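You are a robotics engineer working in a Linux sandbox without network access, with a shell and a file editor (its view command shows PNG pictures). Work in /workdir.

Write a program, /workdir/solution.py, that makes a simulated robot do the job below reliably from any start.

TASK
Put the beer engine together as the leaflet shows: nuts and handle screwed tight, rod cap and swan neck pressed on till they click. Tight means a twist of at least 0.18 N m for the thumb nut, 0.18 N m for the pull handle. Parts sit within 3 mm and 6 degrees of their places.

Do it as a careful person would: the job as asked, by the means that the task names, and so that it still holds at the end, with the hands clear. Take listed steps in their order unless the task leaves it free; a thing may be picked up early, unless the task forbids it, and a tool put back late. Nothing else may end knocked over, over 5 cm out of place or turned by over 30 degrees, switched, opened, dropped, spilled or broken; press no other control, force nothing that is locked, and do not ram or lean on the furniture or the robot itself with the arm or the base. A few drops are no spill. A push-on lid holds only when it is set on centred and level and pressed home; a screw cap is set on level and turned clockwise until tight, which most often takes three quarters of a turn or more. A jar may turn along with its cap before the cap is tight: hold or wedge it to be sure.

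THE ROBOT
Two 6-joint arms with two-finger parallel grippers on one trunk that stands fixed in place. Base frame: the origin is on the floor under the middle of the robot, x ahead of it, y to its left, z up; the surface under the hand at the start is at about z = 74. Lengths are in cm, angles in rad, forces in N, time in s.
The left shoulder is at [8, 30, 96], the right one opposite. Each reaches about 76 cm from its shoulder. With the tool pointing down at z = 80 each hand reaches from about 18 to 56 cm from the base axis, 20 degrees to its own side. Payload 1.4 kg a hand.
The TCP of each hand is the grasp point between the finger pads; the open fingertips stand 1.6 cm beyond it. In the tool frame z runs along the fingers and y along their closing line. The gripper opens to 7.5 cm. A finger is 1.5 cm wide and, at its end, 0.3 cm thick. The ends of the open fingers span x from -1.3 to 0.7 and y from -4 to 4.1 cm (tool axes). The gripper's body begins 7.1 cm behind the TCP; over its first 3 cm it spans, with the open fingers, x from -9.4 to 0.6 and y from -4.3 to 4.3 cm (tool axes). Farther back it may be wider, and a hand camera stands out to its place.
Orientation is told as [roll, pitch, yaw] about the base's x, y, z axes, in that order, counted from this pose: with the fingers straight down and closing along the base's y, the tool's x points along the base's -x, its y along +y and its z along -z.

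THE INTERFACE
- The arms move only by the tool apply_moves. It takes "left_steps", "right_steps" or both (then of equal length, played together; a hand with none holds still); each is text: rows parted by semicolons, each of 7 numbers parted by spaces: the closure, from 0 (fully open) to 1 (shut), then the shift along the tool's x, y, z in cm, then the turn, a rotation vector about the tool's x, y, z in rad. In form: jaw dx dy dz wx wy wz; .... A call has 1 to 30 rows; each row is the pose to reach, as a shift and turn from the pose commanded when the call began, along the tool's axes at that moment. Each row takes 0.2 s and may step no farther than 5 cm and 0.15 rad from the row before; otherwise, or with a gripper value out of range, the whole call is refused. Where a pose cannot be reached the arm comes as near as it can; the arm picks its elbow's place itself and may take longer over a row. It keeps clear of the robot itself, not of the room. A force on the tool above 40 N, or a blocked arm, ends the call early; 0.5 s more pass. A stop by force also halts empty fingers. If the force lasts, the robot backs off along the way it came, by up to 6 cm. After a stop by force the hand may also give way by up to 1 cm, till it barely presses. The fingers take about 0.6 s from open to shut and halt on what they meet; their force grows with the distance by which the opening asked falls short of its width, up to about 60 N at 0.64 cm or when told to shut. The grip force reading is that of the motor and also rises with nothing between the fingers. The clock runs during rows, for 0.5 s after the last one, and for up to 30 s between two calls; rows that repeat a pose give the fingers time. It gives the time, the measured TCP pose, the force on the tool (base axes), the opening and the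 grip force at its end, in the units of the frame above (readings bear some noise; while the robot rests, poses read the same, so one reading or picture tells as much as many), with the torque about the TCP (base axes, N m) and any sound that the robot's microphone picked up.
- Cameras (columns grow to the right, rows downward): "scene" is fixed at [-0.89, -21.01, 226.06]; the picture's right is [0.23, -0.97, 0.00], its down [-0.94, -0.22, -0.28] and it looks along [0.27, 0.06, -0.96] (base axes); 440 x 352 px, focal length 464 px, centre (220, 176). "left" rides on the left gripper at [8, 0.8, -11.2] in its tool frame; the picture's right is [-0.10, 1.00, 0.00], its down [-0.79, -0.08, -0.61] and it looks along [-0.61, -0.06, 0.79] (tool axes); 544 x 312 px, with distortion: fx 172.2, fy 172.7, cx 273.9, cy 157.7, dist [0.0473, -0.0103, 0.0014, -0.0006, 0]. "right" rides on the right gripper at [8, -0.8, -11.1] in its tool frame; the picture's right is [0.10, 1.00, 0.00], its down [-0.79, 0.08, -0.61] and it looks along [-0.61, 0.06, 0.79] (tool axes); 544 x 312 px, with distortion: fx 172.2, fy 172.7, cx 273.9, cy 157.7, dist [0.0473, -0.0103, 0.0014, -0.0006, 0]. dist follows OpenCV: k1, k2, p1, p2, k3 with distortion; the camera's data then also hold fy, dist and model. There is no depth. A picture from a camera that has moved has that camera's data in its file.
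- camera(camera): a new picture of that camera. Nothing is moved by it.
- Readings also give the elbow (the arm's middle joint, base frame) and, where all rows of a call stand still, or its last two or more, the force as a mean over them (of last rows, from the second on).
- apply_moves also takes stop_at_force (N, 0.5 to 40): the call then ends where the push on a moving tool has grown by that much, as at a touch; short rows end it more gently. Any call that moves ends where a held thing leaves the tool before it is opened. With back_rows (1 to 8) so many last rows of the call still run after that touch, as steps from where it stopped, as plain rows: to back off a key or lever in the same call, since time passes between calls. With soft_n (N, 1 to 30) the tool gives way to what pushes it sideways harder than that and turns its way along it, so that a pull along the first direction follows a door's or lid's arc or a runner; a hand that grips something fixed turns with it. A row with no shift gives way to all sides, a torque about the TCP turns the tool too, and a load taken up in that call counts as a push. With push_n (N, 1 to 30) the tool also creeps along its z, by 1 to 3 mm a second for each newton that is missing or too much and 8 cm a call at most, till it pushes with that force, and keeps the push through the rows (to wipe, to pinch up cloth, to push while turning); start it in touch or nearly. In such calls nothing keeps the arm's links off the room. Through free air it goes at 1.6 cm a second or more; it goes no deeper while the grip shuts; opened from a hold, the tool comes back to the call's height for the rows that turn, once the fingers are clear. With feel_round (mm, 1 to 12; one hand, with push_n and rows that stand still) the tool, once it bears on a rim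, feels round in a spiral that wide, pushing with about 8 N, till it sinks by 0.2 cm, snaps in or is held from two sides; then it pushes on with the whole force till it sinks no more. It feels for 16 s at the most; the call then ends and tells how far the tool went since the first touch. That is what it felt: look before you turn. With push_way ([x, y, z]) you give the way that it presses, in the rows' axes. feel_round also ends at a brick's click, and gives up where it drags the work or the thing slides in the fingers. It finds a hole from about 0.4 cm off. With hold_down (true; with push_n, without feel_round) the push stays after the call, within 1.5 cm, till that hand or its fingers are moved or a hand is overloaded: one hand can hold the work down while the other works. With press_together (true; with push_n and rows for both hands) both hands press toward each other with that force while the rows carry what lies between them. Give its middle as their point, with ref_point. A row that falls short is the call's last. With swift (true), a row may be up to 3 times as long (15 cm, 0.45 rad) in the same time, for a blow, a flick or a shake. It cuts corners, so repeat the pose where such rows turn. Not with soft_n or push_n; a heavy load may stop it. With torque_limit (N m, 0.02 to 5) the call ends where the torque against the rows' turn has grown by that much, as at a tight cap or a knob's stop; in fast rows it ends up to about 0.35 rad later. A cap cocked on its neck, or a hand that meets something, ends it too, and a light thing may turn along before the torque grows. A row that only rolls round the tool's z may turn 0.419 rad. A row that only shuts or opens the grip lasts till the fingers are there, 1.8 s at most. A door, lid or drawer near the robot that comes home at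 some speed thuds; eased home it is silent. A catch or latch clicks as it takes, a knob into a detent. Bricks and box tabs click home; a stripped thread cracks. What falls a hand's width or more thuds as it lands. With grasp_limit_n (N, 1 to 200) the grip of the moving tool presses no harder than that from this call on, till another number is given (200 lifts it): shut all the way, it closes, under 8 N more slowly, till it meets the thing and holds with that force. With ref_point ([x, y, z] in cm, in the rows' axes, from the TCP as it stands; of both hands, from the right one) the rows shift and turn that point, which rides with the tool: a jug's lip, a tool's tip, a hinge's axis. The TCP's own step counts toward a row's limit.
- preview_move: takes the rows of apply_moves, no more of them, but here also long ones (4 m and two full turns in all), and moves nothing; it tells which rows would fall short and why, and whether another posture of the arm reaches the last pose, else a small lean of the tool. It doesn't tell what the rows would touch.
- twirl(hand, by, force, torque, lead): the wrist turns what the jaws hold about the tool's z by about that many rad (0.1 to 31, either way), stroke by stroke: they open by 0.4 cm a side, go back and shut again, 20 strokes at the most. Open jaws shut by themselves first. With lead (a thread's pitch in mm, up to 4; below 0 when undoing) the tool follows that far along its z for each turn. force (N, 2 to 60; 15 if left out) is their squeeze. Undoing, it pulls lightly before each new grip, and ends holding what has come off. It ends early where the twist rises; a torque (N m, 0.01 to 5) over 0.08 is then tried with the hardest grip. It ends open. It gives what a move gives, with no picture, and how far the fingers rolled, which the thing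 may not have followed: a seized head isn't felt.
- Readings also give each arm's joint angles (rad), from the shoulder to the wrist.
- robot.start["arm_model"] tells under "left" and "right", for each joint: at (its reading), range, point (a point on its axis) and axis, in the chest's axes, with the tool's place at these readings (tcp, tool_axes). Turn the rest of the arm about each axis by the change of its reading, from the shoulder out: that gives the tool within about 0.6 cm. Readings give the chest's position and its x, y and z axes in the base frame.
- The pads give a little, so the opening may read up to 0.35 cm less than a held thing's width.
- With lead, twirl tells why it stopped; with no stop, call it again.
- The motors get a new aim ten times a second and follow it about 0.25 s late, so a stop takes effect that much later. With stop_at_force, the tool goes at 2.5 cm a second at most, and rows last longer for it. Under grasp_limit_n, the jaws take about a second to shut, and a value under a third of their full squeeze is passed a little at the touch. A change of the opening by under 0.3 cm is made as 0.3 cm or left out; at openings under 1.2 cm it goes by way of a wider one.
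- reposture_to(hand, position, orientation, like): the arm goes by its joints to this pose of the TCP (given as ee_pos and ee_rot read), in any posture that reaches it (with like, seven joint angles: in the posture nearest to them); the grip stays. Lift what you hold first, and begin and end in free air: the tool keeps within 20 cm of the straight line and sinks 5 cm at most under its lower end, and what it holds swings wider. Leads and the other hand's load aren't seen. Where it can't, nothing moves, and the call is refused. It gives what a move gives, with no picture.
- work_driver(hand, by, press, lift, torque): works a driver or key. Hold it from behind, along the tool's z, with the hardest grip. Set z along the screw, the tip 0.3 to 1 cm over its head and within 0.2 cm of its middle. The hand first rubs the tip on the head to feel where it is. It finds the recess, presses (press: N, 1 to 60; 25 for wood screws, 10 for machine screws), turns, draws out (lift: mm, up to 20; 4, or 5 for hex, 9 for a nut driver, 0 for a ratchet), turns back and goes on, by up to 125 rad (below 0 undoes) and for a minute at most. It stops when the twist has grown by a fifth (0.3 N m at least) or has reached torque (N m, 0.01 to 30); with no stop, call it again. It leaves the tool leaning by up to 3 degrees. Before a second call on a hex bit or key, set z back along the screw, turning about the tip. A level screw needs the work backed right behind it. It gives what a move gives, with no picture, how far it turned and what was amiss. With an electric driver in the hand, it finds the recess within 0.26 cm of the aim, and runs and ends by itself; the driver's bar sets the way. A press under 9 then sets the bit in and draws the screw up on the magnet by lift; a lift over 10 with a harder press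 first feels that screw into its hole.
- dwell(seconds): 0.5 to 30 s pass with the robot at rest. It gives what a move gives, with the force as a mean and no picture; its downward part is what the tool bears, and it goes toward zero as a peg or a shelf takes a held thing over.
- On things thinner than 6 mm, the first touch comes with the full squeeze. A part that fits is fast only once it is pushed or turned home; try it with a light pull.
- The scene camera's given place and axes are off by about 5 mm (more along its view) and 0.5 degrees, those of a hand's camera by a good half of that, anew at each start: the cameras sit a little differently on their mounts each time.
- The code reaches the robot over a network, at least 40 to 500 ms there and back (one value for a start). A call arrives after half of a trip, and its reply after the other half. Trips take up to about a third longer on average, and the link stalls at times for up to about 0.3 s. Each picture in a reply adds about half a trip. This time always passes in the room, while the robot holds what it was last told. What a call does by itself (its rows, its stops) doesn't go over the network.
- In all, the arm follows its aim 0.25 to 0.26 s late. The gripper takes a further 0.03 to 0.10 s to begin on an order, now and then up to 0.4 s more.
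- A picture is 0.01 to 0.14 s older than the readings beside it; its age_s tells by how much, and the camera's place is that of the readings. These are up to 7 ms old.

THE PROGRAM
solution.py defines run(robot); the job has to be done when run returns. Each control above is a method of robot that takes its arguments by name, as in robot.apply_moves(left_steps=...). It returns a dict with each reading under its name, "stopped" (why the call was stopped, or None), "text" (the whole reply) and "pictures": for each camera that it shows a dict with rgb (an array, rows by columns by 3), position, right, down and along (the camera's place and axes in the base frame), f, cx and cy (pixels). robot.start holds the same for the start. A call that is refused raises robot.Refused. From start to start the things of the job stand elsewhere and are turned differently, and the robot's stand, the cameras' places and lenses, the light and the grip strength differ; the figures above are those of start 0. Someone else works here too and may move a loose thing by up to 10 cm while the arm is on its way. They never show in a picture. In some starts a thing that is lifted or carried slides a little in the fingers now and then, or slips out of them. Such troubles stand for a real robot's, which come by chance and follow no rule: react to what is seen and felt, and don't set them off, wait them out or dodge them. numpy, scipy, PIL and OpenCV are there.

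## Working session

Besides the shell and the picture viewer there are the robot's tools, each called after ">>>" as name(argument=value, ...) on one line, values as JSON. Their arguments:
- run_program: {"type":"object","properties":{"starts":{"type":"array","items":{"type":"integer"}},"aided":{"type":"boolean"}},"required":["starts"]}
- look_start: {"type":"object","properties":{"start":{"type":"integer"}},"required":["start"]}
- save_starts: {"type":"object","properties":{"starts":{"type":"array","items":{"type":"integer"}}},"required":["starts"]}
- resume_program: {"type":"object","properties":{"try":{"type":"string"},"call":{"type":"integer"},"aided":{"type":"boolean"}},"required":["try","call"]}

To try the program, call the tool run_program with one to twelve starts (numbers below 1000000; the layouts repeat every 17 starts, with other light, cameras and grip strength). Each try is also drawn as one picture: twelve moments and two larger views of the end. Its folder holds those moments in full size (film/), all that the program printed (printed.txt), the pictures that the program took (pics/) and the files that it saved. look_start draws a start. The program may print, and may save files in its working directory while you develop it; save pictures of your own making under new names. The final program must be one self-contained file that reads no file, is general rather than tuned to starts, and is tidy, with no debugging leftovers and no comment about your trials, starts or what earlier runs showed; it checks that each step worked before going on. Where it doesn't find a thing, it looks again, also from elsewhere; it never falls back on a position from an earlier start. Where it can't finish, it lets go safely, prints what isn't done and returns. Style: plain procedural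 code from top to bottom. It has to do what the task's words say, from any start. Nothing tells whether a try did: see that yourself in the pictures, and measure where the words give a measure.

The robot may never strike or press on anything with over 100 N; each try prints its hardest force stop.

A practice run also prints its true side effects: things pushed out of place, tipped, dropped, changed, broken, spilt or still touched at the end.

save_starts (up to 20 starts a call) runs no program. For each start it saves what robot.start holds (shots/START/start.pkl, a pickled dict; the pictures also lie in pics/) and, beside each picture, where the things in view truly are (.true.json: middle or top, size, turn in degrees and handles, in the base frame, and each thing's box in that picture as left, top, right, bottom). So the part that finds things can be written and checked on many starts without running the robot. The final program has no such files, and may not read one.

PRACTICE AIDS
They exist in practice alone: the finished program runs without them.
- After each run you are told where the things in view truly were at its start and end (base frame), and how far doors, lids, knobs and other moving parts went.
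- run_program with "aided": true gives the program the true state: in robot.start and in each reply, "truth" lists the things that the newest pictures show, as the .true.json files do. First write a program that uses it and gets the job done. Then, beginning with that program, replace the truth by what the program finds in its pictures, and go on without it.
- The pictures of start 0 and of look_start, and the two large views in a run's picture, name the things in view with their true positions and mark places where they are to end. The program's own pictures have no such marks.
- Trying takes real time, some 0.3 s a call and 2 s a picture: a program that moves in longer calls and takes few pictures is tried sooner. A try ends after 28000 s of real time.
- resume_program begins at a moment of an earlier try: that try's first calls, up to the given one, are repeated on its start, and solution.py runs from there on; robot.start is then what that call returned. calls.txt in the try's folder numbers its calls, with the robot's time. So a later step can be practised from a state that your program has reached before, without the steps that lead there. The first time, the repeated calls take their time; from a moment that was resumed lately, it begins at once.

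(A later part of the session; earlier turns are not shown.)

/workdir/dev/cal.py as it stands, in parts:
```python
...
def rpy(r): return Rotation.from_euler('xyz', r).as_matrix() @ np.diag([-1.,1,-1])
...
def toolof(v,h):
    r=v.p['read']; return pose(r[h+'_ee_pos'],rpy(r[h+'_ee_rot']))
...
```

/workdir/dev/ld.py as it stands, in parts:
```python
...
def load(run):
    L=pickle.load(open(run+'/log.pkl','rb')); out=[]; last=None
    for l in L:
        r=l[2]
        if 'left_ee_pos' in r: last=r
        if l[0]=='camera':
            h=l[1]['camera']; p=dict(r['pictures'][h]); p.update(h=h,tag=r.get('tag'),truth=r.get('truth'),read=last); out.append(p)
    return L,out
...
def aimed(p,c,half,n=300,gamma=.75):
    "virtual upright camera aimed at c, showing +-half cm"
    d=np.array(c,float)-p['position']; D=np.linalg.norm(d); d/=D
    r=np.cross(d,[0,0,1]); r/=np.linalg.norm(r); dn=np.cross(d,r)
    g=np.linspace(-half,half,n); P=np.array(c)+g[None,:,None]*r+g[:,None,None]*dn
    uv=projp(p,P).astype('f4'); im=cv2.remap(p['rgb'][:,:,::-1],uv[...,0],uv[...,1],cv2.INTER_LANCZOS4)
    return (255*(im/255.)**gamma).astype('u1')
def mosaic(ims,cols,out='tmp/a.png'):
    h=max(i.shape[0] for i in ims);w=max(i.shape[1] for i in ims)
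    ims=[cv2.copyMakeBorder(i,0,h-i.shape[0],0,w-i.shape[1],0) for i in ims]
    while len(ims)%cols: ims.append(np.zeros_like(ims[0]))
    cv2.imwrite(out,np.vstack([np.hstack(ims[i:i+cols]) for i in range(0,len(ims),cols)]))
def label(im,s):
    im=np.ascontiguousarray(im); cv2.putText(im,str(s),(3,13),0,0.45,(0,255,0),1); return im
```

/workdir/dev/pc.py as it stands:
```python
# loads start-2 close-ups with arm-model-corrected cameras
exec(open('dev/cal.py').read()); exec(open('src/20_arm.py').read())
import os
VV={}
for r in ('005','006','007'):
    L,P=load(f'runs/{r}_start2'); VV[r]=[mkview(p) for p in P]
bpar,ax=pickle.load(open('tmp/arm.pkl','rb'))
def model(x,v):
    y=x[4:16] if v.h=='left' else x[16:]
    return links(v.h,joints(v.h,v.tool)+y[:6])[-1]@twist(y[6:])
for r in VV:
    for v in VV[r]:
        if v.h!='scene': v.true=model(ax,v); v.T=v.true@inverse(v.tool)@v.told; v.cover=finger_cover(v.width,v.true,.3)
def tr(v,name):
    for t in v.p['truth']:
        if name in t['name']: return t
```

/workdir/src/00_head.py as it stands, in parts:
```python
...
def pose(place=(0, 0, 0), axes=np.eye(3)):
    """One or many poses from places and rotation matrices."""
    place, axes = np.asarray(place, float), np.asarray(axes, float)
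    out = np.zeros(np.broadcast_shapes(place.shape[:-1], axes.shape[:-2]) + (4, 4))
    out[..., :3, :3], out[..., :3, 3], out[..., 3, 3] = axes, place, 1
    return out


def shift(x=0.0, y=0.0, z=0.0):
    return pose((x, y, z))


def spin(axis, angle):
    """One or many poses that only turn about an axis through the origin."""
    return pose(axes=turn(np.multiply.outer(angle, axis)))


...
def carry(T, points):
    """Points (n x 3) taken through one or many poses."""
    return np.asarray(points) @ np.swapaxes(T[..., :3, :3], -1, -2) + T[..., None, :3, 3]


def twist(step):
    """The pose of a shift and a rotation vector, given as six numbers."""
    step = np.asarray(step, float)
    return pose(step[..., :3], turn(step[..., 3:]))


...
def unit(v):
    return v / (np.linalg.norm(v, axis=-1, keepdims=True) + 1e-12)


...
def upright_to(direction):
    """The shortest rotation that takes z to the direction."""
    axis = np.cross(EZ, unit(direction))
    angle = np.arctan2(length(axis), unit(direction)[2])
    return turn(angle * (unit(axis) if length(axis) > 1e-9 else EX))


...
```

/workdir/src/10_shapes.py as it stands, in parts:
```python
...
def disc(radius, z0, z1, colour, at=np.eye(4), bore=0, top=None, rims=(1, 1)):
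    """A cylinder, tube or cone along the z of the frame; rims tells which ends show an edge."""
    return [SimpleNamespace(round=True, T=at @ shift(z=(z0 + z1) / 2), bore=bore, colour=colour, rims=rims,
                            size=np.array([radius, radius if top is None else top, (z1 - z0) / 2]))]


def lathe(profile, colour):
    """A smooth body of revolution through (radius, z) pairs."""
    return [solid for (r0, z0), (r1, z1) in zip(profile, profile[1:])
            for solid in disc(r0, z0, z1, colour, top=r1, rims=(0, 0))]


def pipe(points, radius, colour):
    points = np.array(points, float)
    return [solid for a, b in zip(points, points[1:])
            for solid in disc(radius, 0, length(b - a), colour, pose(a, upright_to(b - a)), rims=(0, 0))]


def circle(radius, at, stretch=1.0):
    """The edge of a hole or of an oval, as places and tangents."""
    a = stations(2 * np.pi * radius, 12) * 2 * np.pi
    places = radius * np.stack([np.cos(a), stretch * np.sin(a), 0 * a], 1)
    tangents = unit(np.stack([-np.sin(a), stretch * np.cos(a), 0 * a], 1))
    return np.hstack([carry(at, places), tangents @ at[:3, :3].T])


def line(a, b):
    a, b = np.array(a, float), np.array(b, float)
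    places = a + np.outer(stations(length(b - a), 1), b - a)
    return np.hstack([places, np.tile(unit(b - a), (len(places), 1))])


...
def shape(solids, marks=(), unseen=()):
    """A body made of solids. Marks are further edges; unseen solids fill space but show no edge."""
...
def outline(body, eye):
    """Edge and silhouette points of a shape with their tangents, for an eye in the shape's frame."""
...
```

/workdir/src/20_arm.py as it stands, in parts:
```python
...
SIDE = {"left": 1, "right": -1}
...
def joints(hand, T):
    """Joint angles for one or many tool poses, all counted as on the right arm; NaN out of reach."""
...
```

```bash
cd /workdir
cat > tmp/fric.py <<'EOF'
exec(open('dev/cal.py').read()); exec(open('src/20_arm.py').read())
import sys
for run in sys.argv[1:]:
    L=pickle.load(open(f'runs/{run}/log.pkl','rb')); st=pickle.load(open('shots/2/start.pkl','rb'))
    rd=lambda r,h:pose(r[h+'_ee_pos'],rpy(r[h+'_ee_rot']))
    aim={h:rd(st,h) for h in SIDE}; last={h:rd(st,h) for h in SIDE}; n=0
    for name,k,r,dt in L:
        if name!='apply_moves': continue
        for h in SIDE:
            if h+'_steps' not in k: continue
            rows=np.array([[float(x) for x in s.split()] for s in k[h+'_steps'].split(';')])
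            A=aim[h]@twist(rows[:,1:]); Q=joints(h,np.concatenate([aim[h][None],A])); aim[h]=A[-1]
            if r['stopped'] or 'out of reach' in r['text']: aim[h]=rd(r,h); print('stop'); continue
            q=joints(h,rd(r,h)); n+=1
            if n<45: print(h[0],len(rows),'cmd step',np.degrees(Q[-1]-Q[0]).round(1),'moved',np.degrees(q-joints(h,last[h])).round(1),'lag',np.degrees(Q[-1]-q))
            last[h]=rd(r,h)
EOF
python3 tmp/fric.py 008_start2; cat dev/e1.py; python3 - <<'EOF'
import pickle
L=pickle.load(open('/workdir/runs/008_start2/log.pkl','rb'))
print([l[2]['text'] for l in L if l[0]=='apply_moves'][3]); print([ (k,v) for k,v in L[3][2].items() if k not in('text','pictures','truth')])
EOF
```

```text
r 7 cmd step [-30.4 -33.1 -11.2  26.6  10.1 -28.8] moved [-30.4 -33.2 -11.6  27.    9.9 -28.6] lag [ 0.01  0.07  0.45 -0.39  0.23 -0.12]
l 6 cmd step [-42.1 -16.1   4.1 -12.6  -0.6 -42. ] moved [-41.8 -16.4   4.5 -12.7  -0.7 -41.8] lag [-0.33  0.26 -0.42  0.14  0.15 -0.2 ]
l 5 cmd step [-12.1  16.7  17.8 -44.2  -4.5   6.5] moved [-12.7  16.9  17.4 -44.2  -4.2   6.1] lag [ 0.24  0.09 -0.04  0.08 -0.12  0.21]
l 1 cmd step [ 0.5  3.1 -3.5  0.4 -0.3  0.4] moved [ 0.6  3.4 -3.7  0.3 -0.4  0.7] lag [ 0.13 -0.18  0.11  0.25  0.02 -0.06]
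l 2 cmd step [-0.5 -3.1  3.5 -0.4  0.3 -0.4] moved [-0.6 -3.2  3.8 -0.3  0.3 -0.4] lag [ 0.18 -0.14 -0.19  0.11  0.03 -0.1 ]
l 1 cmd step [-0.6 -3.2  3.4 -0.2  0.3 -0.5] moved [-0.5 -3.2  3.3 -0.1  0.2 -0.4] lag [ 0.09 -0.11 -0.12 -0.08  0.19 -0.18]
l 2 cmd step [ 0.6  3.2 -3.4  0.2 -0.3  0.5] moved [ 0.5  3.1 -3.2 -0.1 -0.2  0.3] lag [ 0.16 -0.02 -0.24  0.26  0.04 -0.05]
l 1 cmd step [ 2.6 -0.6  0.6  0.2 -1.5  2.1] moved [ 2.6 -0.2  0.3  0.  -1.3  2. ] lag [ 0.15 -0.34  0.06  0.42 -0.12  0.05]
l 2 cmd step [-2.6  0.6 -0.6 -0.2  1.5 -2.1] moved [-2.3  0.1 -0.1 -0.1  1.  -1.8] lag [-0.06  0.08 -0.41  0.3   0.31 -0.28]
l 1 cmd step [-2.5  0.7 -0.8 -0.1  1.4 -2.1] moved [-2.4  0.8 -1.1  0.1  1.3 -2. ] lag [-0.19  0.03 -0.08  0.08  0.39 -0.39]
l 2 cmd step [ 2.5 -0.7  0.8  0.1 -1.4  2.1] moved [ 2.4 -0.6  0.7 -0.  -1.   1.8] lag [-0.05 -0.09 -0.    0.21 -0.01 -0.12]
l 1 cmd step [ 0.  -0.6 -2.8  3.4 -0.   0. ] moved [-0.1 -0.8 -2.5  3.4  0.   0. ] lag [ 0.04  0.13 -0.33  0.2  -0.01 -0.15]
l 2 cmd step [-0.   0.6  2.8 -3.4  0.  -0. ] moved [ 0.1  0.4  2.4 -2.8 -0.   0. ] lag [-0.02  0.3   0.12 -0.41  0.03 -0.2 ]
l 1 cmd step [-0.   0.8  2.7 -3.4  0.  -0. ] moved [-0.1  0.8  2.7 -3.5  0.  -0.1] lag [ 0.05  0.27  0.1  -0.36 -0.01 -0.15]
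l 2 cmd step [ 0.  -0.8 -2.7  3.4 -0.   0. ] moved [ 0.1 -0.6 -2.5  3.1  0.  -0. ] lag [-0.06  0.09 -0.07 -0.   -0.02 -0.14]
l 1 cmd step [-2.2  0.8 -1.3  1.6  4.9  0.7] moved [-2.2  0.7 -1.2  1.5  4.9  0.5] lag [-0.01  0.21 -0.17  0.11 -0.05  0.03]
l 2 cmd step [ 2.2 -0.8  1.3 -1.6 -4.9 -0.7] moved [ 2.1 -0.5  0.9 -1.  -4.8 -0.4] lag [ 0.02 -0.1   0.24 -0.46 -0.17 -0.24]
l 1 cmd step [ 2.2 -0.6  1.3 -1.7 -4.9 -0.8] moved [ 2.4 -0.8  1.5 -1.8 -5.2 -0.7] lag [-0.21  0.12  0.03 -0.32  0.09 -0.35]
l 2 cmd step [-2.2  0.6 -1.3  1.7  4.9  0.8] moved [-2.2  0.4 -1.2  1.4  4.7  0.6] lag [-0.2   0.33 -0.15 -0.04  0.36 -0.15]
l 1 cmd step [ 0.5  3.5 -5.6  6.5 -1.  -0.1] moved [ 0.3  3.6 -5.4  6.1 -0.6 -0. ] lag [-0.01  0.19 -0.3   0.37 -0.03 -0.24]
l 2 cmd step [-0.5 -3.5  5.6 -6.5  1.   0.1] moved [-0.3 -3.3  5.2 -6.   0.7  0. ] lag [-0.14 -0.05  0.07 -0.16  0.35 -0.12]
l 1 cmd step [-0.5 -3.2  5.4 -6.6  1.1  0.2] moved [-0.6 -3.1  5.2 -6.3  1.3  0.2] lag [-0.02 -0.2   0.24 -0.44  0.15 -0.12]
l 2 cmd step [ 0.5  3.2 -5.4  6.6 -1.1 -0.2] moved [ 0.4  3.  -5.3  6.3 -0.8 -0. ] lag [ 0.03  0.01  0.1  -0.09 -0.08 -0.3 ]
l 1 cmd step [-0.8 -0.1  0.2 -0.3  3.1 -4.4] moved [-0.8 -0.2  0.6 -0.6  3.2 -4.6] lag [ 0.06  0.12 -0.31  0.21 -0.17 -0.09]
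l 2 cmd step [ 0.8  0.1 -0.2  0.3 -3.1  4.4] moved [ 0.8  0.1 -0.2  0.2 -3.   4.3] lag [ 0.12  0.16 -0.28  0.26 -0.22  0.01]
l 1 cmd step [ 0.8  0.3 -0.4  0.6 -3.1  4.5] moved [ 0.8  0.3 -0.4  0.4 -2.9  4.3] lag [ 0.15  0.11 -0.25  0.39 -0.33  0.15]
l 2 cmd step [-0.8 -0.3  0.4 -0.6  3.1 -4.5] moved [-0.8 -0.1  0.3 -0.2  2.7 -4. ] lag [ 0.1  -0.02 -0.14  0.05 -0.01 -0.35]
l 1 cmd step [-0.7 -1.1  0.3 -0.7  1.5 -1. ] moved [-0.5 -1.2  0.5 -0.8  1.3 -1.2] lag [-0.03  0.14 -0.33  0.15  0.19 -0.16]
l 2 cmd step [ 0.7  1.1 -0.3  0.7 -1.5  1. ] moved [ 0.6  1.1 -0.5  0.8 -1.3  0.8] lag [ 0.03  0.06 -0.07  0.02 -0.02  0.03]
l 1 cmd step [ 3.5  1.   1.7 -5.  -4.6  0.9] moved [ 3.6  0.8  1.7 -4.8 -4.5  0.9] lag [-0.    0.3  -0.02 -0.25 -0.17  0.01]
l 2 cmd step [-3.5 -1.  -1.7  5.   4.6 -0.9] moved [-3.3 -1.  -1.1  4.4  4.2 -0.7] lag [-0.19  0.29 -0.68  0.42  0.31 -0.1 ]
l 1 cmd step [-0.2 -5.5  9.6 -6.1 -1.8 -0.5] moved [-0.4 -5.6  9.3 -5.5 -1.4 -0.5] lag [-0.03  0.36 -0.36 -0.11 -0.04 -0.05]
l 2 cmd step [ 0.2  5.5 -9.6  6.1  1.8  0.5] moved [ 0.3  5.6 -9.5  5.6  1.3  0.6] lag [-0.13  0.3  -0.43  0.32  0.45 -0.18]
l 1 cmd step [-0.3 -0.3  1.  -1.7  4.2  1.4] moved [-0.7 -0.1  1.  -1.5  4.7  1. ] lag [ 0.22  0.12 -0.43  0.09  0.02  0.21]
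l 2 cmd step [ 0.3  0.3 -1.   1.7 -4.2 -1.4] moved [ 0.4  0.1 -0.9  1.5 -4.1 -1.1] lag [ 0.15  0.38 -0.55  0.31 -0.08 -0.1 ]
l 2 cmd step [ 0.3  1.3 -0.4 -0.9 -0.2  0.2] moved [ 0.5  1.4 -0.6 -0.5 -0.2  0.3] lag [-0.01  0.32 -0.4  -0.03 -0.06 -0.11]
l 2 cmd step [-0.   0.3 -0.4 -0.  -0.1 -0.1] moved [-0.1  0.5 -0.8  0.   0.  -0.1] lag [ 0.11  0.11  0.01 -0.1  -0.13 -0.13]
l 2 cmd step [ 0.1 -0.2  0.4 -0.1 -0.1 -0. ] moved [ 0.2 -0.1  0.7 -0.2 -0.1  0. ] lag [ 0.07  0.03 -0.27  0.05 -0.13 -0.19]
l 2 cmd step [-0.  -0.1 -0.3  0.1 -0.  -0.1] moved [-0.1  0.  -0.5  0.2  0.1  0. ] lag [ 0.07 -0.1  -0.05 -0.03 -0.19 -0.27]
l 2 cmd step [ 0.  -0.1  0.2 -0.1 -0.1 -0.1] moved [ 0.  -0.2  0.4 -0.2 -0.2 -0.1] lag [ 0.02 -0.08 -0.17  0.05  0.01 -0.31]
l 2 cmd step [-0.   0.  -0.1  0.1  0.2 -0. ] moved [ 0.  -0.  -0.4  0.2  0.1 -0.1] lag [-0.04 -0.05  0.11 -0.09  0.14 -0.2 ]
l 2 cmd step [-1.  -2.3  1.5  1.   0.5 -0.5] moved [-1.1 -2.4  1.7  0.6  0.6 -0.9] lag [ 0.03 -0.02 -0.14  0.33  0.07  0.19]
l 2 cmd step [ 0.  -0.  -0.2  0.3  0.1  0.2] moved [ 0.  -0.   0.   0.2  0.2  0.1] lag [ 0.05 -0.   -0.31  0.49 -0.01  0.3 ]
l 2 cmd step [ 0.   0.  -0.2  0.2 -0.1  0.1] moved [-0.   0.1 -0.4  0.3 -0.   0.1] lag [ 0.1  -0.03 -0.12  0.34 -0.04  0.35]
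def run(robot):
    init(robot)
    rng=np.random.default_rng(0)
    move('right',[28,-42,110],tool(0,20))
    for p,R in ((np.array([44,21,95.]),tool(-20,35)),):
        move('left',[32,30,108],tool(0,25)); move('left',p,R)
        for k in range(16):
            d=np.zeros(6)
            if k<12: d[k//2]=(1.5 if k<6 else .08)*(-1)**k
            else: d=rng.normal(0,1,6)*[1,1,1,.05,.05,.05]
            move('left',p+d[:3],rv(d[3:])@R); r=move('left',p,R,hold=1)
            call('camera',camera='left')
        f=open('servo.txt','w')
        for gain in (1,.7):
          for k in range(4):
            t=p+rng.normal(0,.6,3); move('left',t,R,hold=1)
            for it in range(5):
                m,Q=meas('left'); e=t-m; w=logr(R@Q.T); print(gain,k,it,e.round(2),np.degrees(w).round(2),S.last['left_force'],file=f)
                c,C=S.cmd['left']; move('left',c+gain*e,rv(w*gain)@C,hold=1)
            call('camera',camera='left')
        move('left',p,R,hold=1)
        for ax in range(3):
          for k in range(12):
            c,C=S.cmd['left']; move('left',c+np.eye(3)[ax]*.05*(1 if k<6 else -1),C); print('creep',ax,(S.cmd['left'][0]-p).round(2),(meas('left')[0]-p).round(2),S.last['left_force'],file=f)
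        for j in (.3,.6,.8,1,.6):
            r=move('left',p,R,jaw=j,hold=4); call('camera',camera='left'); print(j,r['left_width'],r['left_finger_force'])
    dump()
t: 6.8
left_ee_pos: [45.62, 20.88, 94.99]
left_ee_rot: [0.001, -0.614, -0.353]
left_force: [-3.3, -0.1, -1.9]
left_torque: [-0.02, -0.01, 0.01]
left_width: 7.5
left_finger_force: 0.0
left_joint angles: [0.206, 0.141, 0.0, 1.868, 0.522, 1.489, -0.12]
left_elbow: [11.6, 28.79, 122.1]
right_ee_pos: [27.89, -42.01, 110.21]
right_ee_rot: [-0.004, -0.349, 0.0]
right_force: [-0.8, -0.3, -0.7]
right_torque: [-0.01, -0.01, 0.0]
right_width: 7.5
right_finger_force: 0.0
right_joint angles: [-0.531, -0.105, 0.0, 1.414, 1.525, 1.4, -0.503]
right_elbow: [5.31, -29.6, 122.3]
left joints allow a turn about the tool's z of: [1.92, -2.269]
chest position: [0.01, -0.02, 96.0]
chest axes: [[1.0, 0.0, 0.0], [0.0, 1.0, 0.0], [0.0, 0.0, 1.0]]
[('stopped', None), ('t', 6.8), ('left_ee_pos', [45.62, 20.88, 94.99]), ('left_ee_rot', [0.001, -0.614, -0.353]), ('left_force', [-3.3, -0.1, -1.9]), ('left_torque', [-0.02, -0.01, 0.01]), ('left_width', 7.5), ('left_finger_force', 0.0), ('left_joint angles', [0.206, 0.141, 0.0, 1.868, 0.522, 1.489, -0.12]), ('left_elbow', [11.6, 28.79, 122.1]), ('right_ee_pos', [27.89, -42.01, 110.21]), ('right_ee_rot', [-0.004, -0.349, 0.0]), ('right_force', [-0.8, -0.3, -0.7]), ('right_torque', [-0.01, -0.01, 0.0]), ('right_width', 7.5), ('right_finger_force', 0.0), ('right_joint angles', [-0.531, -0.105, 0.0, 1.414, 1.525, 1.4, -0.503]), ('right_elbow', [5.31, -29.6, 122.3]), ("left joints allow a turn about the tool's z of", [1.92, -2.269]), ('chest position', [0.01, -0.02, 96.0]), ('chest axes', [[1.0, 0.0, 0.0], [0.0, 1.0, 0.0], [0.0, 0.0, 1.0]])]
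```

```bash
cd /workdir && cat runs/008_start2/servo.txt | tail -56; head -c 1500 runs/008_start2/calls.txt; ls runs/008_start2
```

```text
0.7 0 0 [ 0.04  0.04 -0.03] [-0.15  0.13 -0.02] [-3.3, 1.1, -1.7]
0.7 0 1 [ 0.03 -0.02 -0.01] [-0.03  0.2  -0.07] [0.7, -1.0, 0.3]
0.7 0 2 [ 0.01 -0.01 -0.01] [ 0.05 -0.13  0.  ] [-2.2, 0.6, -1.0]
0.7 0 3 [ 0.01 -0.01 -0.01] [ 0.05 -0.13  0.  ] [-1.2, 0.1, -0.6]
0.7 0 4 [ 0.01 -0.01  0.04] [ 0.05 -0.13  0.  ] [0.1, -0.1, 0.5]
0.7 1 0 [ 0.03  0.05 -0.06] [0.15 0.01 0.09] [-3.7, 1.3, -1.5]
0.7 1 1 [ 0.01 -0.02 -0.06] [ 0.15  0.01 -0.02] [-0.6, 0.6, 1.0]
0.7 1 2 [ 0.03 -0.03  0.06] [-0.12 -0.07  0.05] [-0.6, -0.7, -0.4]
0.7 1 3 [0.04 0.   0.05] [-0.12 -0.07  0.05] [-1.8, 1.0, -1.7]
0.7 1 4 [0.04 0.   0.05] [-0.12 -0.07  0.05] [-2.4, 0.6, -1.3]
0.7 2 0 [ 0.15 -0.06  0.07] [-0.22 -0.34 -0.07] [3.0, -0.6, 0.3]
0.7 2 1 [-0.02 -0.02 -0.03] [-0.09  0.04 -0.18] [1.0, -0.6, 0.4]
0.7 2 2 [-0.02 -0.02 -0.03] [-0.09  0.04 -0.18] [1.8, -1.0, 0.7]
0.7 2 3 [ 0.06 -0.02  0.04] [ 0.22 -0.07  0.28] [1.0, -0.3, 0.2]
0.7 2 4 [-0.    0.02 -0.03] [0.1  0.28 0.17] [-3.9, 0.5, -1.4]
0.7 3 0 [ 0.03 -0.03  0.07] [0.01 0.31 0.04] [1.4, -1.8, -0.1]
0.7 3 1 [-0.02 -0.04 -0.08] [ 0.04  0.11 -0.  ] [-1.3, 0.2, -0.9]
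0.7 3 2 [ 0.01 -0.03 -0.06] [ 0.09 -0.02  0.06] [0.2, -0.1, 1.1]
0.7 3 3 [ 0.   -0.02  0.01] [ 0.09 -0.02  0.06] [-1.0, -0.9, 0.4]
0.7 3 4 [-0.03  0.07 -0.01] [-0.35  0.01  0.05] [-1.6, 1.2, 0.6]
creep 0 [0.05 0.   0.  ] [-0.1   0.05 -0.04] [-1.8, 0.3, -1.3]
creep 0 [0.1 0.  0. ] [-0.03  0.08 -0.07] [-2.7, 0.4, 0.0]
creep 0 [0.15 0.   0.  ] [-0.03  0.08 -0.07] [-1.8, 0.4, -1.0]
creep 0 [0.2 0.  0. ] [-0.03  0.08 -0.07] [-1.6, 1.1, -0.8]
creep 0 [0.25 0.   0.  ] [ 0.09  0.02 -0.07] [-1.7, 1.1, -0.3]
creep 0 [0.3 0.  0. ] [ 0.09  0.02 -0.07] [-2.9, 0.2, -0.8]
creep 0 [0.25 0.   0.  ] [ 0.09  0.02 -0.07] [-1.5, 1.1, -1.2]
creep 0 [0.2 0.  0. ] [ 0.09  0.02 -0.07] [-1.7, 0.0, -0.4]
creep 0 [0.15 0.   0.  ] [ 0.   -0.01 -0.17] [1.9, 0.5, 0.9]
creep 0 [0.1 0.  0. ] [ 0.   -0.01 -0.17] [1.4, 0.1, 0.3]
creep 0 [0.05 0.   0.  ] [ 0.   -0.04 -0.08] [2.5, -0.3, 1.1]
creep 0 [0. 0. 0.] [-0.16  0.03 -0.13] [-1.6, 0.1, -1.6]
creep 1 [0.   0.05 0.  ] [-0.12  0.01 -0.08] [0.1, 0.2, -0.6]
creep 1 [0.  0.1 0. ] [-0.1   0.11 -0.05] [-0.2, -0.3, -1.2]
creep 1 [0.   0.15 0.  ] [-0.1   0.12 -0.05] [0.2, 0.2, -0.9]
creep 1 [0.  0.2 0. ] [-0.01  0.18  0.02] [-1.8, -0.2, -0.9]
creep 1 [0.   0.25 0.  ] [-0.02  0.26  0.  ] [0.7, -0.7, -0.1]
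creep 1 [0.  0.3 0. ] [ 0.02  0.38 -0.02] [-0.8, 0.4, 0.1]
creep 1 [0.   0.25 0.  ] [ 0.02  0.38 -0.02] [-2.2, 0.3, -0.9]
creep 1 [0.  0.2 0. ] [ 0.02  0.28 -0.02] [-2.9, 0.8, -0.5]
creep 1 [0.   0.15 0.  ] [-0.02  0.21 -0.02] [-1.5, 0.6, 0.2]
creep 1 [0.  0.1 0. ] [-0.03  0.15 -0.01] [-2.2, 0.5, -0.1]
creep 1 [0.   0.05 0.  ] [-0.03  0.15 -0.01] [-2.0, 0.3, -0.1]
creep 1 [0. 0. 0.] [-0.04  0.08 -0.03] [-2.4, 1.4, 0.3]
creep 2 [0.   0.   0.05] [-0.08 -0.04 -0.01] [-2.4, 1.5, -0.1]
creep 2 [0.  0.  0.1] [ 0.02 -0.04  0.09] [-2.0, 0.1, -0.7]
creep 2 [0.   0.   0.15] [ 0.02 -0.04  0.09] [-1.9, 0.4, -0.8]
creep 2 [0.  0.  0.2] [-0.07 -0.09  0.11] [0.0, -0.2, -0.5]
creep 2 [0.   0.   0.25] [-0.05 -0.07  0.16] [-3.4, 1.1, -1.9]
creep 2 [0.  0.  0.3] [-0.06  0.02  0.17] [0.5, 0.3, -1.4]
creep 2 [0.   0.   0.25] [-0.06  0.02  0.17] [-0.9, 0.1, -1.4]
creep 2 [0.  0.  0.2] [-0.06  0.02  0.17] [0.8, 0.0, -1.7]
creep 2 [0.   0.   0.15] [-0.14 -0.04  0.12] [2.3, -0.1, -0.4]
creep 2 [0.  0.  0.1] [-0.12 -0.04  0.09] [-1.9, 0.2, 0.0]
creep 2 [0.   0.   0.05] [-0.12 -0.04  0.09] [-1.4, 0.7, -0.6]
creep 2 [0. 0. 0.] [-0.12 -0.04  0.09] [-1.2, 0.7, 0.1]
1 2.0 s apply_moves
2 3.9 s apply_moves
3 5.6 s apply_moves
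4 6.8 s apply_moves
5 7.9 s apply_moves
6 8.2 s camera
7 9.2 s apply_moves
8 10.3 s apply_moves
9 10.5 s camera
10 11.5 s apply_moves
11 12.6 s apply_moves
12 12.8 s camera
13 13.9 s apply_moves
14 15.0 s apply_moves
15 15.3 s camera
16 16.3 s apply_moves
17 17.4 s apply_moves
18 17.6 s camera
19 18.6 s apply_moves
20 19.7 s apply_moves
21 20.0 s camera
22 21.0 s apply_moves
23 22.1 s apply_moves
24 22.3 s camera
25 23.3 s apply_moves
26 24.4 s apply_moves
27 24.6 s camera
28 25.9 s apply_moves
29 27.0 s apply_moves
30 27.2 s camera
31 28.2 s apply_moves
32 29.3 s apply_moves
33 29.6 s camera
34 30.5 s apply_moves
35 31.6 s apply_moves
36 31.8 s camera
37 32.8 s apply_moves
38 33.9 s apply_moves
39 34.1 s camera
40 35.1 s apply_moves
41 36.2 s apply_moves
42 36.4 s camera
43 37.4 s apply_moves
44 38.5 s apply_moves
45 38.8 s camera
46 39.8 s apply_moves
47 40.9 s apply_moves
48 41.1 s camera
49 42.2 s apply_moves
50 43.4 s apply_moves
51 43.6 s camera
52 44.8 s apply_moves
53 45.9 s apply_moves
54 47.0 s apply_moves
55 48.1 s apply_moves
56 49.3 s apply_moves
57 50.4 s apply_moves
58 50.5 s camera
59 51.8 s apply_moves
60 52.9 s apply_moves
61 54.0 s apply_moves
62 55.1 s apply_moves
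63 56.2 s apply_moves
64 57.3 s apply_moves
65 57.5 s camera
66 58.7 s apply_moves
67 59.9 s apply_moves
68 61.2 s apply_moves
69 62.3 s apply_moves
70 63.4 s apply_moves
71 64.5 s apply_moves
72 64.7 s camera
73 66.0 s apply_moves
74 67calls.txt
film
film.png
log.pkl
pics
printed.txt
servo.txt
solution.py
```

```bash
cd /workdir && cat > tmp/t.py <<'EOF'
exec(open('dev/pc.py').read())
ims=[]
for i in (0,1,2,3,4,5,6,7):
    v=VV['007'][i]; T=toolof(v,'right'); c=carry(T,[(-2,0,-6)])[0]
    ims.append(label(aimed(v.p,c,11,450,.45),i))
mosaic(ims,4)
EOF
python3 tmp/t.py
```

```text
(no output)
```

View /workdir/tmp/a.png

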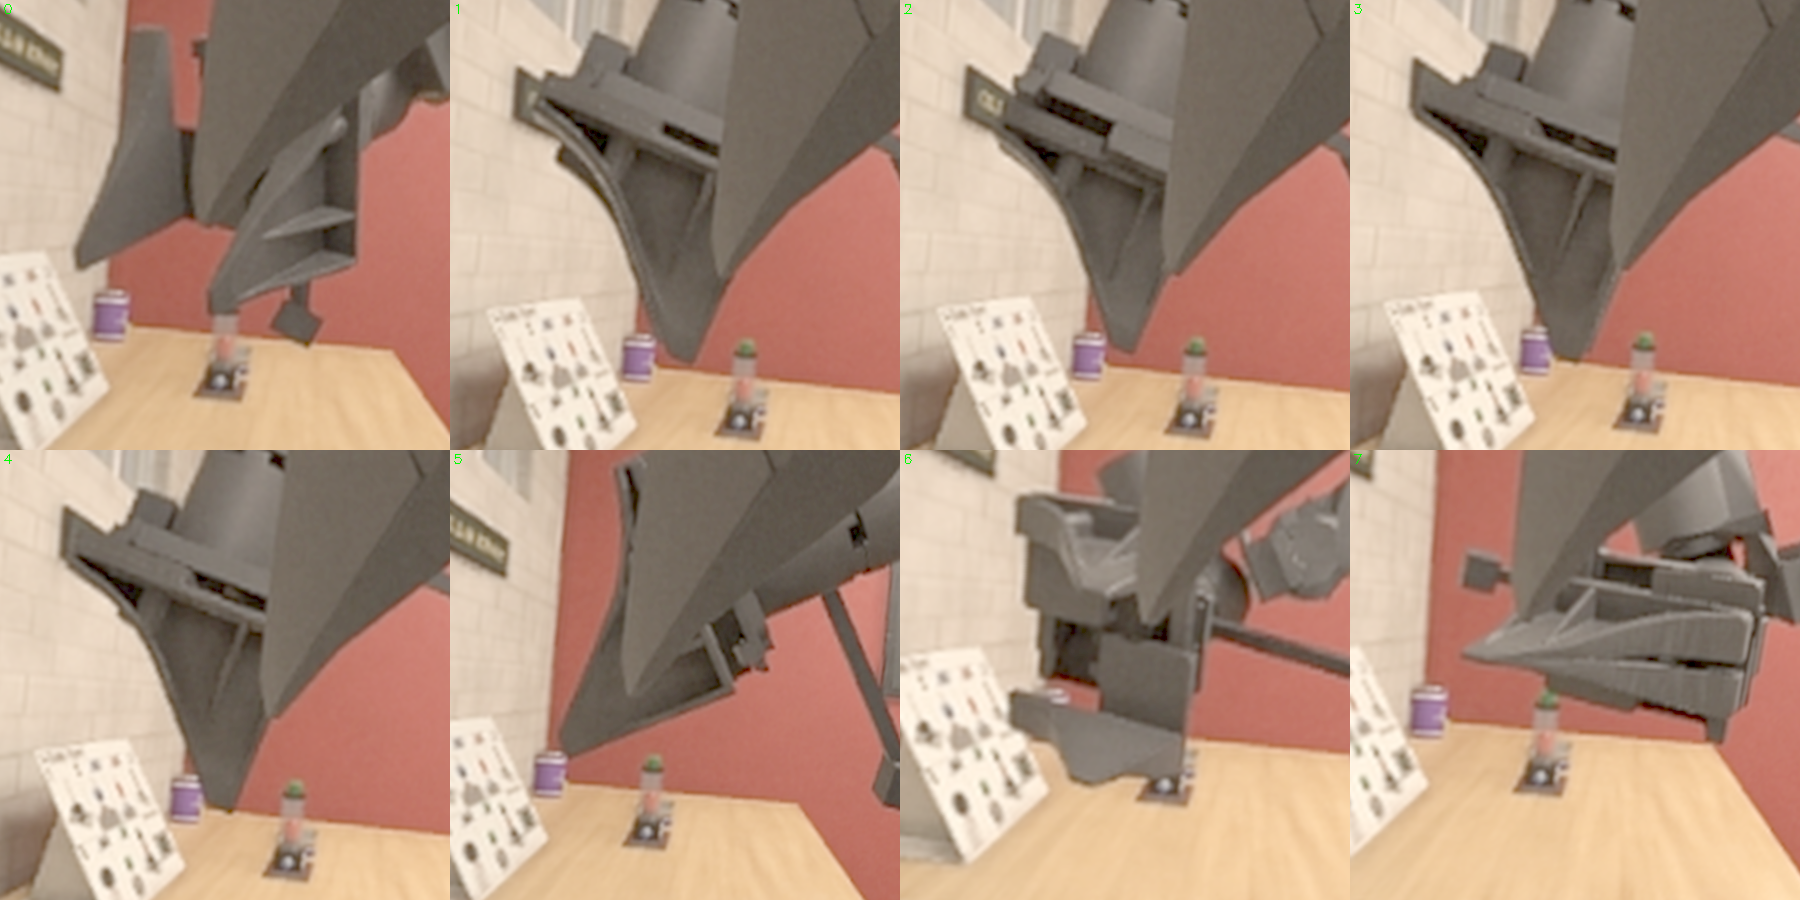

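```bash
cd /workdir && cat > src/40_models.py <<'EOF'


# ---------------------------------------------------------------- the things of the job

WHITE, RED, BLUE, GREEN, BRASS, BLACK, STEEL, GLASS, WOOD, MAROON = range(10)
SIDEWAYS = spin(EX, 90 * DEG)
ROUND = spin(EZ, np.arange(72) * 5 * DEG)
POST, STUD, OUTLET, TRAY = 8.55, 4.32, -4.58, -11.29


def loop(corners):
    return [line(a, b) for a, b in zip(corners, corners[1:] + corners[:1])]


def base_shape():
    post = shift(POST)
    solids = (box(-17.45, 12.48, -5.91, 5.91, 0, 2.07, MAROON) + disc(2.25, 2.07, 3.52, STEEL, bore=0.6)
              + box(-2.51, 2.51, -2.27, 2.27, 2.07, 2.93, BRASS, post)
              + box(-2.15, 2.15, -1.87, 1.87, 2.93, 13.4, BLACK, post)
              + box(-19.77, -17.45, -1.09, 1.09, 0, 0.2, BRASS) + box(12.48, 14.8, -1.09, 1.09, 0, 0.2, BRASS))
    marks = loop([(0, -5.96, 0.29), (6.5, -5.96, 0.29), (6.5, -5.96, 1.57), (0, -5.96, 1.57)])
    for side in (-1, 1):
        solids += disc(0.29, 2.07, 12.61, STEEL, shift(y=side * STUD))
        solids += box(-1.98, 1.98, side * 1.28, side * 1.96, 13.4, 15.88, BRASS, post)
        marks += [circle(0.49, shift(POST, side * y, 14.74) @ SIDEWAYS) for y in (1.28, 1.96)]
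        for end in (-1, 1):
            corner = shift(TRAY + end * 5.13, side * 2.91)
            solids += box(0, end * 0.3, side * 0.3, -side * 1.37, 2.07, 2.69, BRASS, corner)
            solids += box(0, -end * 1.37, 0, side * 0.3, 2.07, 2.69, BRASS, corner)
    return shape(solids, marks)


def head_shape():
    solids = (box(-2.79, 2.79, -5.49, 5.49, 0, 1.38, BLACK) + box(-3.7, -2.79, -1.1, 1.1, 0, 1.38, BLACK)
              + disc(1.18, 0, 2.5, BRASS, shift(OUTLET), bore=0.62))
    holes = [circle(0.75, shift(z=1.38))] + [circle(0.35, shift(0, side * STUD, 1.38)) for side in (-1, 1)]
    return shape(solids, holes)


def rocker_shape():
    solids = (box(-2.15, 2.15, -1.2, 1.2, 0, 2.35, STEEL) + box(-9.75, -2.15, -0.97, 0.97, 0, 0.82, STEEL)
              + box(-0.72, 0.72, -0.72, 0.72, 2.35, 3.5, STEEL) + disc(0.3, 3.5, 5.15, STEEL))
    holes = [circle(0.48, shift(0, side * 1.2, 1.35) @ SIDEWAYS) for side in (-1, 1)]
    return shape(solids, holes + [circle(0.43, shift(-POST, 0, 0.82))])


def neck_shape():
    bow = [(3.22 * np.cos(a) - 3.22, 0, 12.8 + 3.22 * np.sin(a)) for a in np.linspace(0, np.pi, 11)]
    return shape(disc(0.88, 1.8, 3.62, STEEL) + pipe([(0, 0, 3.62)] + bow + [(-6.44, 0, 9.6)], 0.49, STEEL)
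                 + disc(0.76, 8.2, 9.6, WHITE, shift(-6.44)) + disc(0.55, 0, 1.8, STEEL))


def clip_shape():
    rims = [circle(3.48, shift(0, y, 4.35) @ SIDEWAYS, 1.14) for y in (-3.2, -2.84)]
    square = loop([(-0.79, -0.79, 0.8), (0.79, -0.79, 0.8), (0.79, 0.79, 0.8), (-0.79, 0.79, 0.8)])
    oval = [s for z, r in ((3.65, 3.23), (4.35, 3.45), (5.05, 3.23))
            for y0, y1, colour in ((2.86, 3.1, BRASS), (3.1, 3.18, GREEN))
            for s in disc(r, y0, y1, colour, shift(z=z) @ SIDEWAYS)]
    return shape(disc(1.5, 0, 0.8, BRASS) + box(-1, 1, -2.84, -1.1, 0, 0.9, BRASS), rims + square, oval)


def handle_shape():
    grip = [(1.16, 3.8), (1.1, 5.2), (1.18, 6.7), (1.48, 9.7), (1.63, 11.2), (1.81, 12.7), (1.73, 14.2), (1.43, 16.3)]
    knob = [(1.46, 16.7), (0.65, 17.5), (0.89, 18.1), (0.74, 18.65), (0.3, 18.95)]
    return shape(disc(1.49, 0, 1.95, BRASS) + disc(1.49, 1.95, 2.5, BRASS, top=1.18, rims=(0, 1))
                 + disc(1.18, 2.5, 3.8, BRASS, top=1.37, rims=(0, 1)) + lathe(grip, BLACK)
                 + disc(1.46, 16.3, 16.7, BRASS) + lathe(knob, BRASS))


def board_shape():
    rails = [s for x in (-8.2, -5) for s in box(x - 0.3, x + 0.3, -3.4, 3.4, 2, 2.78, WOOD)]
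    return shape(box(-11, 11, -6, 6, 0, 2, WOOD) + rails + box(0, 3, 0.7, 1.5, 2, 2.37, WOOD))


def tipped(*angles):
    """The directions that point up in a round part that is tipped by these degrees."""
    return [np.array([np.sin(a * DEG), 0, np.cos(a * DEG)]) for a in angles]


def on_axis(*heights):
    return [(0, 0, z) for z in heights]


def model(body, sites, ups, spins=ROUND, squeeze=40):
    """A kind of part.

    Sites are the places to grip it: closing line, width, worth and points. Ups are the directions
    that may point up when it lies on the table. Spins are the turns that leave it looking the same.
    """
    rests = pose(axes=[upright_to(up).T for up in ups])
    sides = outline(body, np.array([0, 1e3, 0]))[0]
    rests[:, 2, 3] = -carry(rests, sides)[..., 2].min(1)
    return SimpleNamespace(shape=body, sites=sites, rests=rests, spins=spins, squeeze=squeeze, grips={},
                           middle=(sides.min(0) + sides.max(0)) / 2, span=np.ptp(sides, axis=0))


KINDS = {
    "sealing ring": model(
        shape(disc(2.9, 0, 0.5, RED, bore=2.37)),
        [(EY, 0.53, 1, [(0, y, z) for y in (-2.635, 2.635) for z in (0.7, 0.85, 1.0)])], tipped(0), squeeze=15),
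    "inlet poppet": model(
        shape(disc(0.56, 0, 1.15, WHITE) + disc(1.4, 1.15, 1.44, WHITE) + disc(0.64, 1.44, 2.62, WHITE)),
        [(EY, 1.28, 1, on_axis(2.1, 2.4, 2.7)), (EY, 2.8, 0.4, on_axis(1.3, 1.6, 2)), (EY, 1.12, 0.8, on_axis(0, 0.4))],
        tipped(0, 54, 124, 180), squeeze=25),
    "pump cylinder": model(
        shape(disc(2.72, 0, 7.5, GLASS, bore=2.33)),
        [(EY, 5.44, 1, on_axis(1, 2.5, 4, 5, 6, 6.8))], tipped(0, 90), squeeze=25),
    "piston": model(
        shape(disc(2.25, 0, 1.5, WHITE) + disc(2.25, 1.5, 1.85, BLACK) + disc(2.25, 1.85, 2.22, WHITE)
              + disc(0.49, 2.22, 9.58, STEEL) + disc(0.35, 9.58, 11.97, STEEL)),
        [(EY, 0.98, 1, on_axis(4.5, 6, 7.5, 8.5)), (EY, 0.7, 0.7, on_axis(11.2))], tipped(0, 101)),
    "cylinder head": model(
        head_shape(),
        [(EX, 5.58, 1, [(0, y, z) for y in (-4.2, -3.2, -2.4, 2.4, 3.2, 4.2) for z in (0.2, 0.7, 1.2)]),
         (EZ, 1.38, 0.6, [(x, y, 0.69) for x in (-2, 0, 2) for y in (-4.5, -2.5, 2.5, 4.5)])],
        [EZ, unit(np.array([-0.15, 0, -1])), -EX, EY, -EY], ROUND[:1], 55),
    "thumb nut": model(
        shape(disc(0.8, 0, 0.43, BRASS) + disc(1.3, 0.43, 1.58, BRASS, bore=0.28)),
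        [(EY, 2.6, 1, on_axis(0.3, 0.7, 1.0, 1.3, 1.6))], tipped(0, 90, 180)),
    "gland bush": model(
        shape(disc(0.7, 0, 0.98, BLUE, bore=0.52) + disc(1.2, 0.98, 2.19, BLUE, bore=0.52)),
        [(EY, 2.4, 1, on_axis(0.8, 1.2, 1.6, 2.0))], tipped(0, 90, 180)),
    "rocker arm": model(
        rocker_shape(),
        [(EX, 1.44, 0.8, on_axis(3.0, 3.5, 3.8)), (EX, 4.3, 1, on_axis(1.6, 2.0, 2.4)),
         (EY, 2.4, 1, on_axis(1.2, 1.8)), (EY, 1.94, 0.7, [(-3.8, 0, z) for z in (0.4, 1.0)]),
         (EZ, 0.82, 0.6, [(-3.8, y, 0.41) for y in (-0.3, 0.3)])],
        [EZ, EY, -EY], ROUND[:1], 55),
    "rod cap": model(
        shape(disc(0.94, 0, 1.42, RED) + disc(0.94, 1.42, 1.8, RED, top=0.36, rims=(0, 0))),
        [(EY, 1.88, 1, on_axis(0.4, 0.8, 1.1, 1.4))], tipped(0, 90, 160), squeeze=55),
    "pivot pin": model(
        shape(disc(0.39, 0, 4.35, STEEL) + disc(0.86, 4.35, 6.15, BRASS)),
        [(EY, 1.64, 1, on_axis(5.0, 5.4, 5.8)), (EY, 0.78, 0.4, on_axis(2.6))], tipped(90, 84, 180)),
    "drip catcher": model(
        shape(box(-5, 5, -2.8, 2.8, 0, 1.95, STEEL)),
        [(EY, 5.6, 1, [(x, 0, z) for x in (-3.5, -2, 0, 2, 3.5) for z in (1.3, 1.9)]),
         (EZ, 1.95, 0.6, [(x, y, 0.97) for x in (-3, 0, 3) for y in (-2, 2)])],
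        [EZ, EY, -EY], ROUND[::36], 30),
    "swan neck": model(
        neck_shape(), [(EY, 0.98, 1, on_axis(5.5, 7, 8.5, 10, 11.5))], [EY, -EY], ROUND[:1], 55),
    "pump clip": model(
        clip_shape(),
        [(EY, 0.36, 1, [(x, -3.02, z) for x, z in ((0, 6.8), (-1.6, 6.2), (1.6, 6.2), (-2.2, 4.6), (2.2, 4.6))]),
         (EX, 6.96, 0.4, [(0, -3.02, 4.35)]), (EX, 3.0, 0.5, on_axis(0.4, 1.0))],
        [EZ, EY, unit(np.array([0, -0.85, -0.5]))], ROUND[:1]),
    "pull handle": model(
        handle_shape(), [(EY, 3.6, 1, on_axis(13.0)), (EY, 2.92, 0.6, on_axis(16.5)), (EY, 2.98, 0.6, on_axis(1.2))],
        tipped(0, 88), squeeze=55),
}
BASE = base_shape()
PEG_BOARD = board_shape()
PARTS_BLOCK = shape(box(-10, 10, -7.5, 7.5, 0, 2, WOOD))
EOF
python3 - <<'EOF'
import json,numpy as np
for s in range(17):
    d=json.load(open(f'/workdir/shots/{s}/pics/000_scene.true.json')); d=d if isinstance(d,list) else d['things']
    D={t['name']:t for t in d}
    print(s,' '.join(f"{n[:9]}({D[n]['centre'][0]:.0f},{D[n]['centre'][1]:.0f}|{D[n]['yaw']:.0f})" for n in ('swan neck','parts block','peg board','cylinder head','rocker arm','drip catcher','pump clip') if n in D), [n for n in D if n not in ('swan neck','parts block','peg board','cylinder head','rocker arm','drip catcher','pump clip','inlet poppet','sealing ring','pump cylinder','piston','gland bush','pivot pin','thumb nut','rod cap','pull handle')],len(d))
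EOF
```

```text
0 swan neck(52,18|-96) parts blo(49,21|-96) cylinder (30,-38|-100) rocker ar(30,-51|-107) drip catc(31,-3|122) pump clip(38,-53|77) [] 16
1 swan neck(49,53|-96) peg board(56,-17|-117) cylinder (36,9|-78) rocker ar(30,-12|-163) drip catc(34,37|-83) pump clip(40,-29|64) [] 16
2 swan neck(46,47|-88) peg board(46,-11|-91) cylinder (29,8|-66) rocker ar(59,-29|9) drip catc(24,28|-86) pump clip(40,-29|-47) [] 16
3 swan neck(57,36|-90) parts blo(53,39|-90) cylinder (38,-10|20) rocker ar(31,-26|-76) drip catc(36,49|172) pump clip(40,-36|-48) [] 16
4 swan neck(59,40|-71) parts blo(54,42|-71) cylinder (33,-25|166) rocker ar(45,-48|151) drip catc(32,16|-155) pump clip(63,-27|-146) [] 16
5 swan neck(65,29|-108) peg board(54,-29|-83) cylinder (34,-26|-54) rocker ar(35,-42|103) drip catc(42,10|-145) pump clip(63,-49|178) [] 16
6 swan neck(54,39|-92) peg board(56,-25|-55) cylinder (33,-7|49) rocker ar(34,-35|-40) drip catc(39,22|24) pump clip(30,-22|9) [] 16
7 swan neck(55,30|-92) peg board(48,-31|-95) cylinder (32,-10|156) rocker ar(65,-23|-81) drip catc(29,9|-64) pump clip(35,-54|164) [] 16
8 swan neck(67,41|-91) peg board(68,-20|-104) cylinder (36,-6|20) rocker ar(50,-39|94) drip catc(46,17|-52) pump clip(50,-23|-96) [] 16
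9 swan neck(63,30|-85) parts blo(59,33|-85) cylinder (34,-21|64) rocker ar(33,-37|105) drip catc(45,11|104) pump clip(61,-54|-145) [] 16
10 swan neck(50,32|-106) parts blo(47,36|-106) cylinder (40,-0|104) rocker ar(77,-21|105) drip catc(29,20|92) pump clip(31,-40|-123) [] 16
11 swan neck(53,23|-95) parts blo(49,26|-95) cylinder (34,-30|-85) rocker ar(30,-45|-140) drip catc(34,-2|-122) pump clip(76,-43|-34) [] 16
12 swan neck(52,33|-90) peg board(47,-32|-92) cylinder (32,-29|-38) rocker ar(46,-50|-178) drip catc(27,16|-70) pump clip(49,-14|-142) [] 16
13 swan neck(53,42|-91) peg board(51,-20|-94) cylinder (33,-1|168) rocker ar(36,-16|-31) drip catc(32,13|-59) pump clip(35,-27|-48) [] 16
14 swan neck(70,44|-78) cylinder (37,-16|-76) rocker ar(38,-33|179) drip catc(36,36|-127) pump clip(75,-34|-42) [] 15
15 swan neck(58,18|-86) parts blo(54,20|-86) cylinder (36,-26|-7) rocker ar(42,-42|50) drip catc(46,3|-173) pump clip(43,-62|-67) [] 16
16 swan neck(55,16|-96) parts blo(52,19|-96) cylinder (38,-24|70) rocker ar(33,-54|99) drip catc(38,-5|114) pump clip(42,-54|73) [] 16
```

```bash
cd /workdir && ls -la src dev && wc -l src/*.py && tail -5 src/40_models.py
```

```text
dev:
total 44
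drwxr-xr-x 2 agent agent 4096 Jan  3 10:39 .
drwxr-xr-x 9 agent agent 4096 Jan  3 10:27 ..
-rw-r--r-- 1 agent agent 5433 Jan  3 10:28 cal.py
-rw-r--r-- 1 agent agent 1822 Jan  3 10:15 crude.py
-rw-r--r-- 1 agent agent 1392 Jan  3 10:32 e1.py
-rw-r--r-- 1 agent agent 1707 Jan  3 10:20 explib.py
-rw-r--r-- 1 agent agent  906 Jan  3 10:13 kin.py
-rw-r--r-- 1 agent agent 1747 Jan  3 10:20 ld.py
-rw-r--r-- 1 agent agent  638 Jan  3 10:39 pc.py
-rw-r--r-- 1 agent agent  942 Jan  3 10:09 v.py

src:
total 44
drwxr-xr-x 2 agent agent 4096 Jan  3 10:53 .
drwxr-xr-x 9 agent agent 4096 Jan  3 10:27 ..
-rw-r--r-- 1 agent agent 2449 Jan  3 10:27 00_head.py
-rw-r--r-- 1 agent agent 6718 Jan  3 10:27 10_shapes.py
-rw-r--r-- 1 agent agent 1867 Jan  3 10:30 20_arm.py
-rw-r--r-- 1 agent agent 8387 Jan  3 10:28 30_vision.py
-rw-r--r-- 1 agent agent 8043 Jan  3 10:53 40_models.py
   86 src/00_head.py
  134 src/10_shapes.py
   35 src/20_arm.py
  153 src/30_vision.py
  153 src/40_models.py
  561 total
        tipped(0, 88), squeeze=55),
}
BASE = base_shape()
PEG_BOARD = board_shape()
PARTS_BLOCK = shape(box(-10, 10, -7.5, 7.5, 0, 2, WOOD))
```

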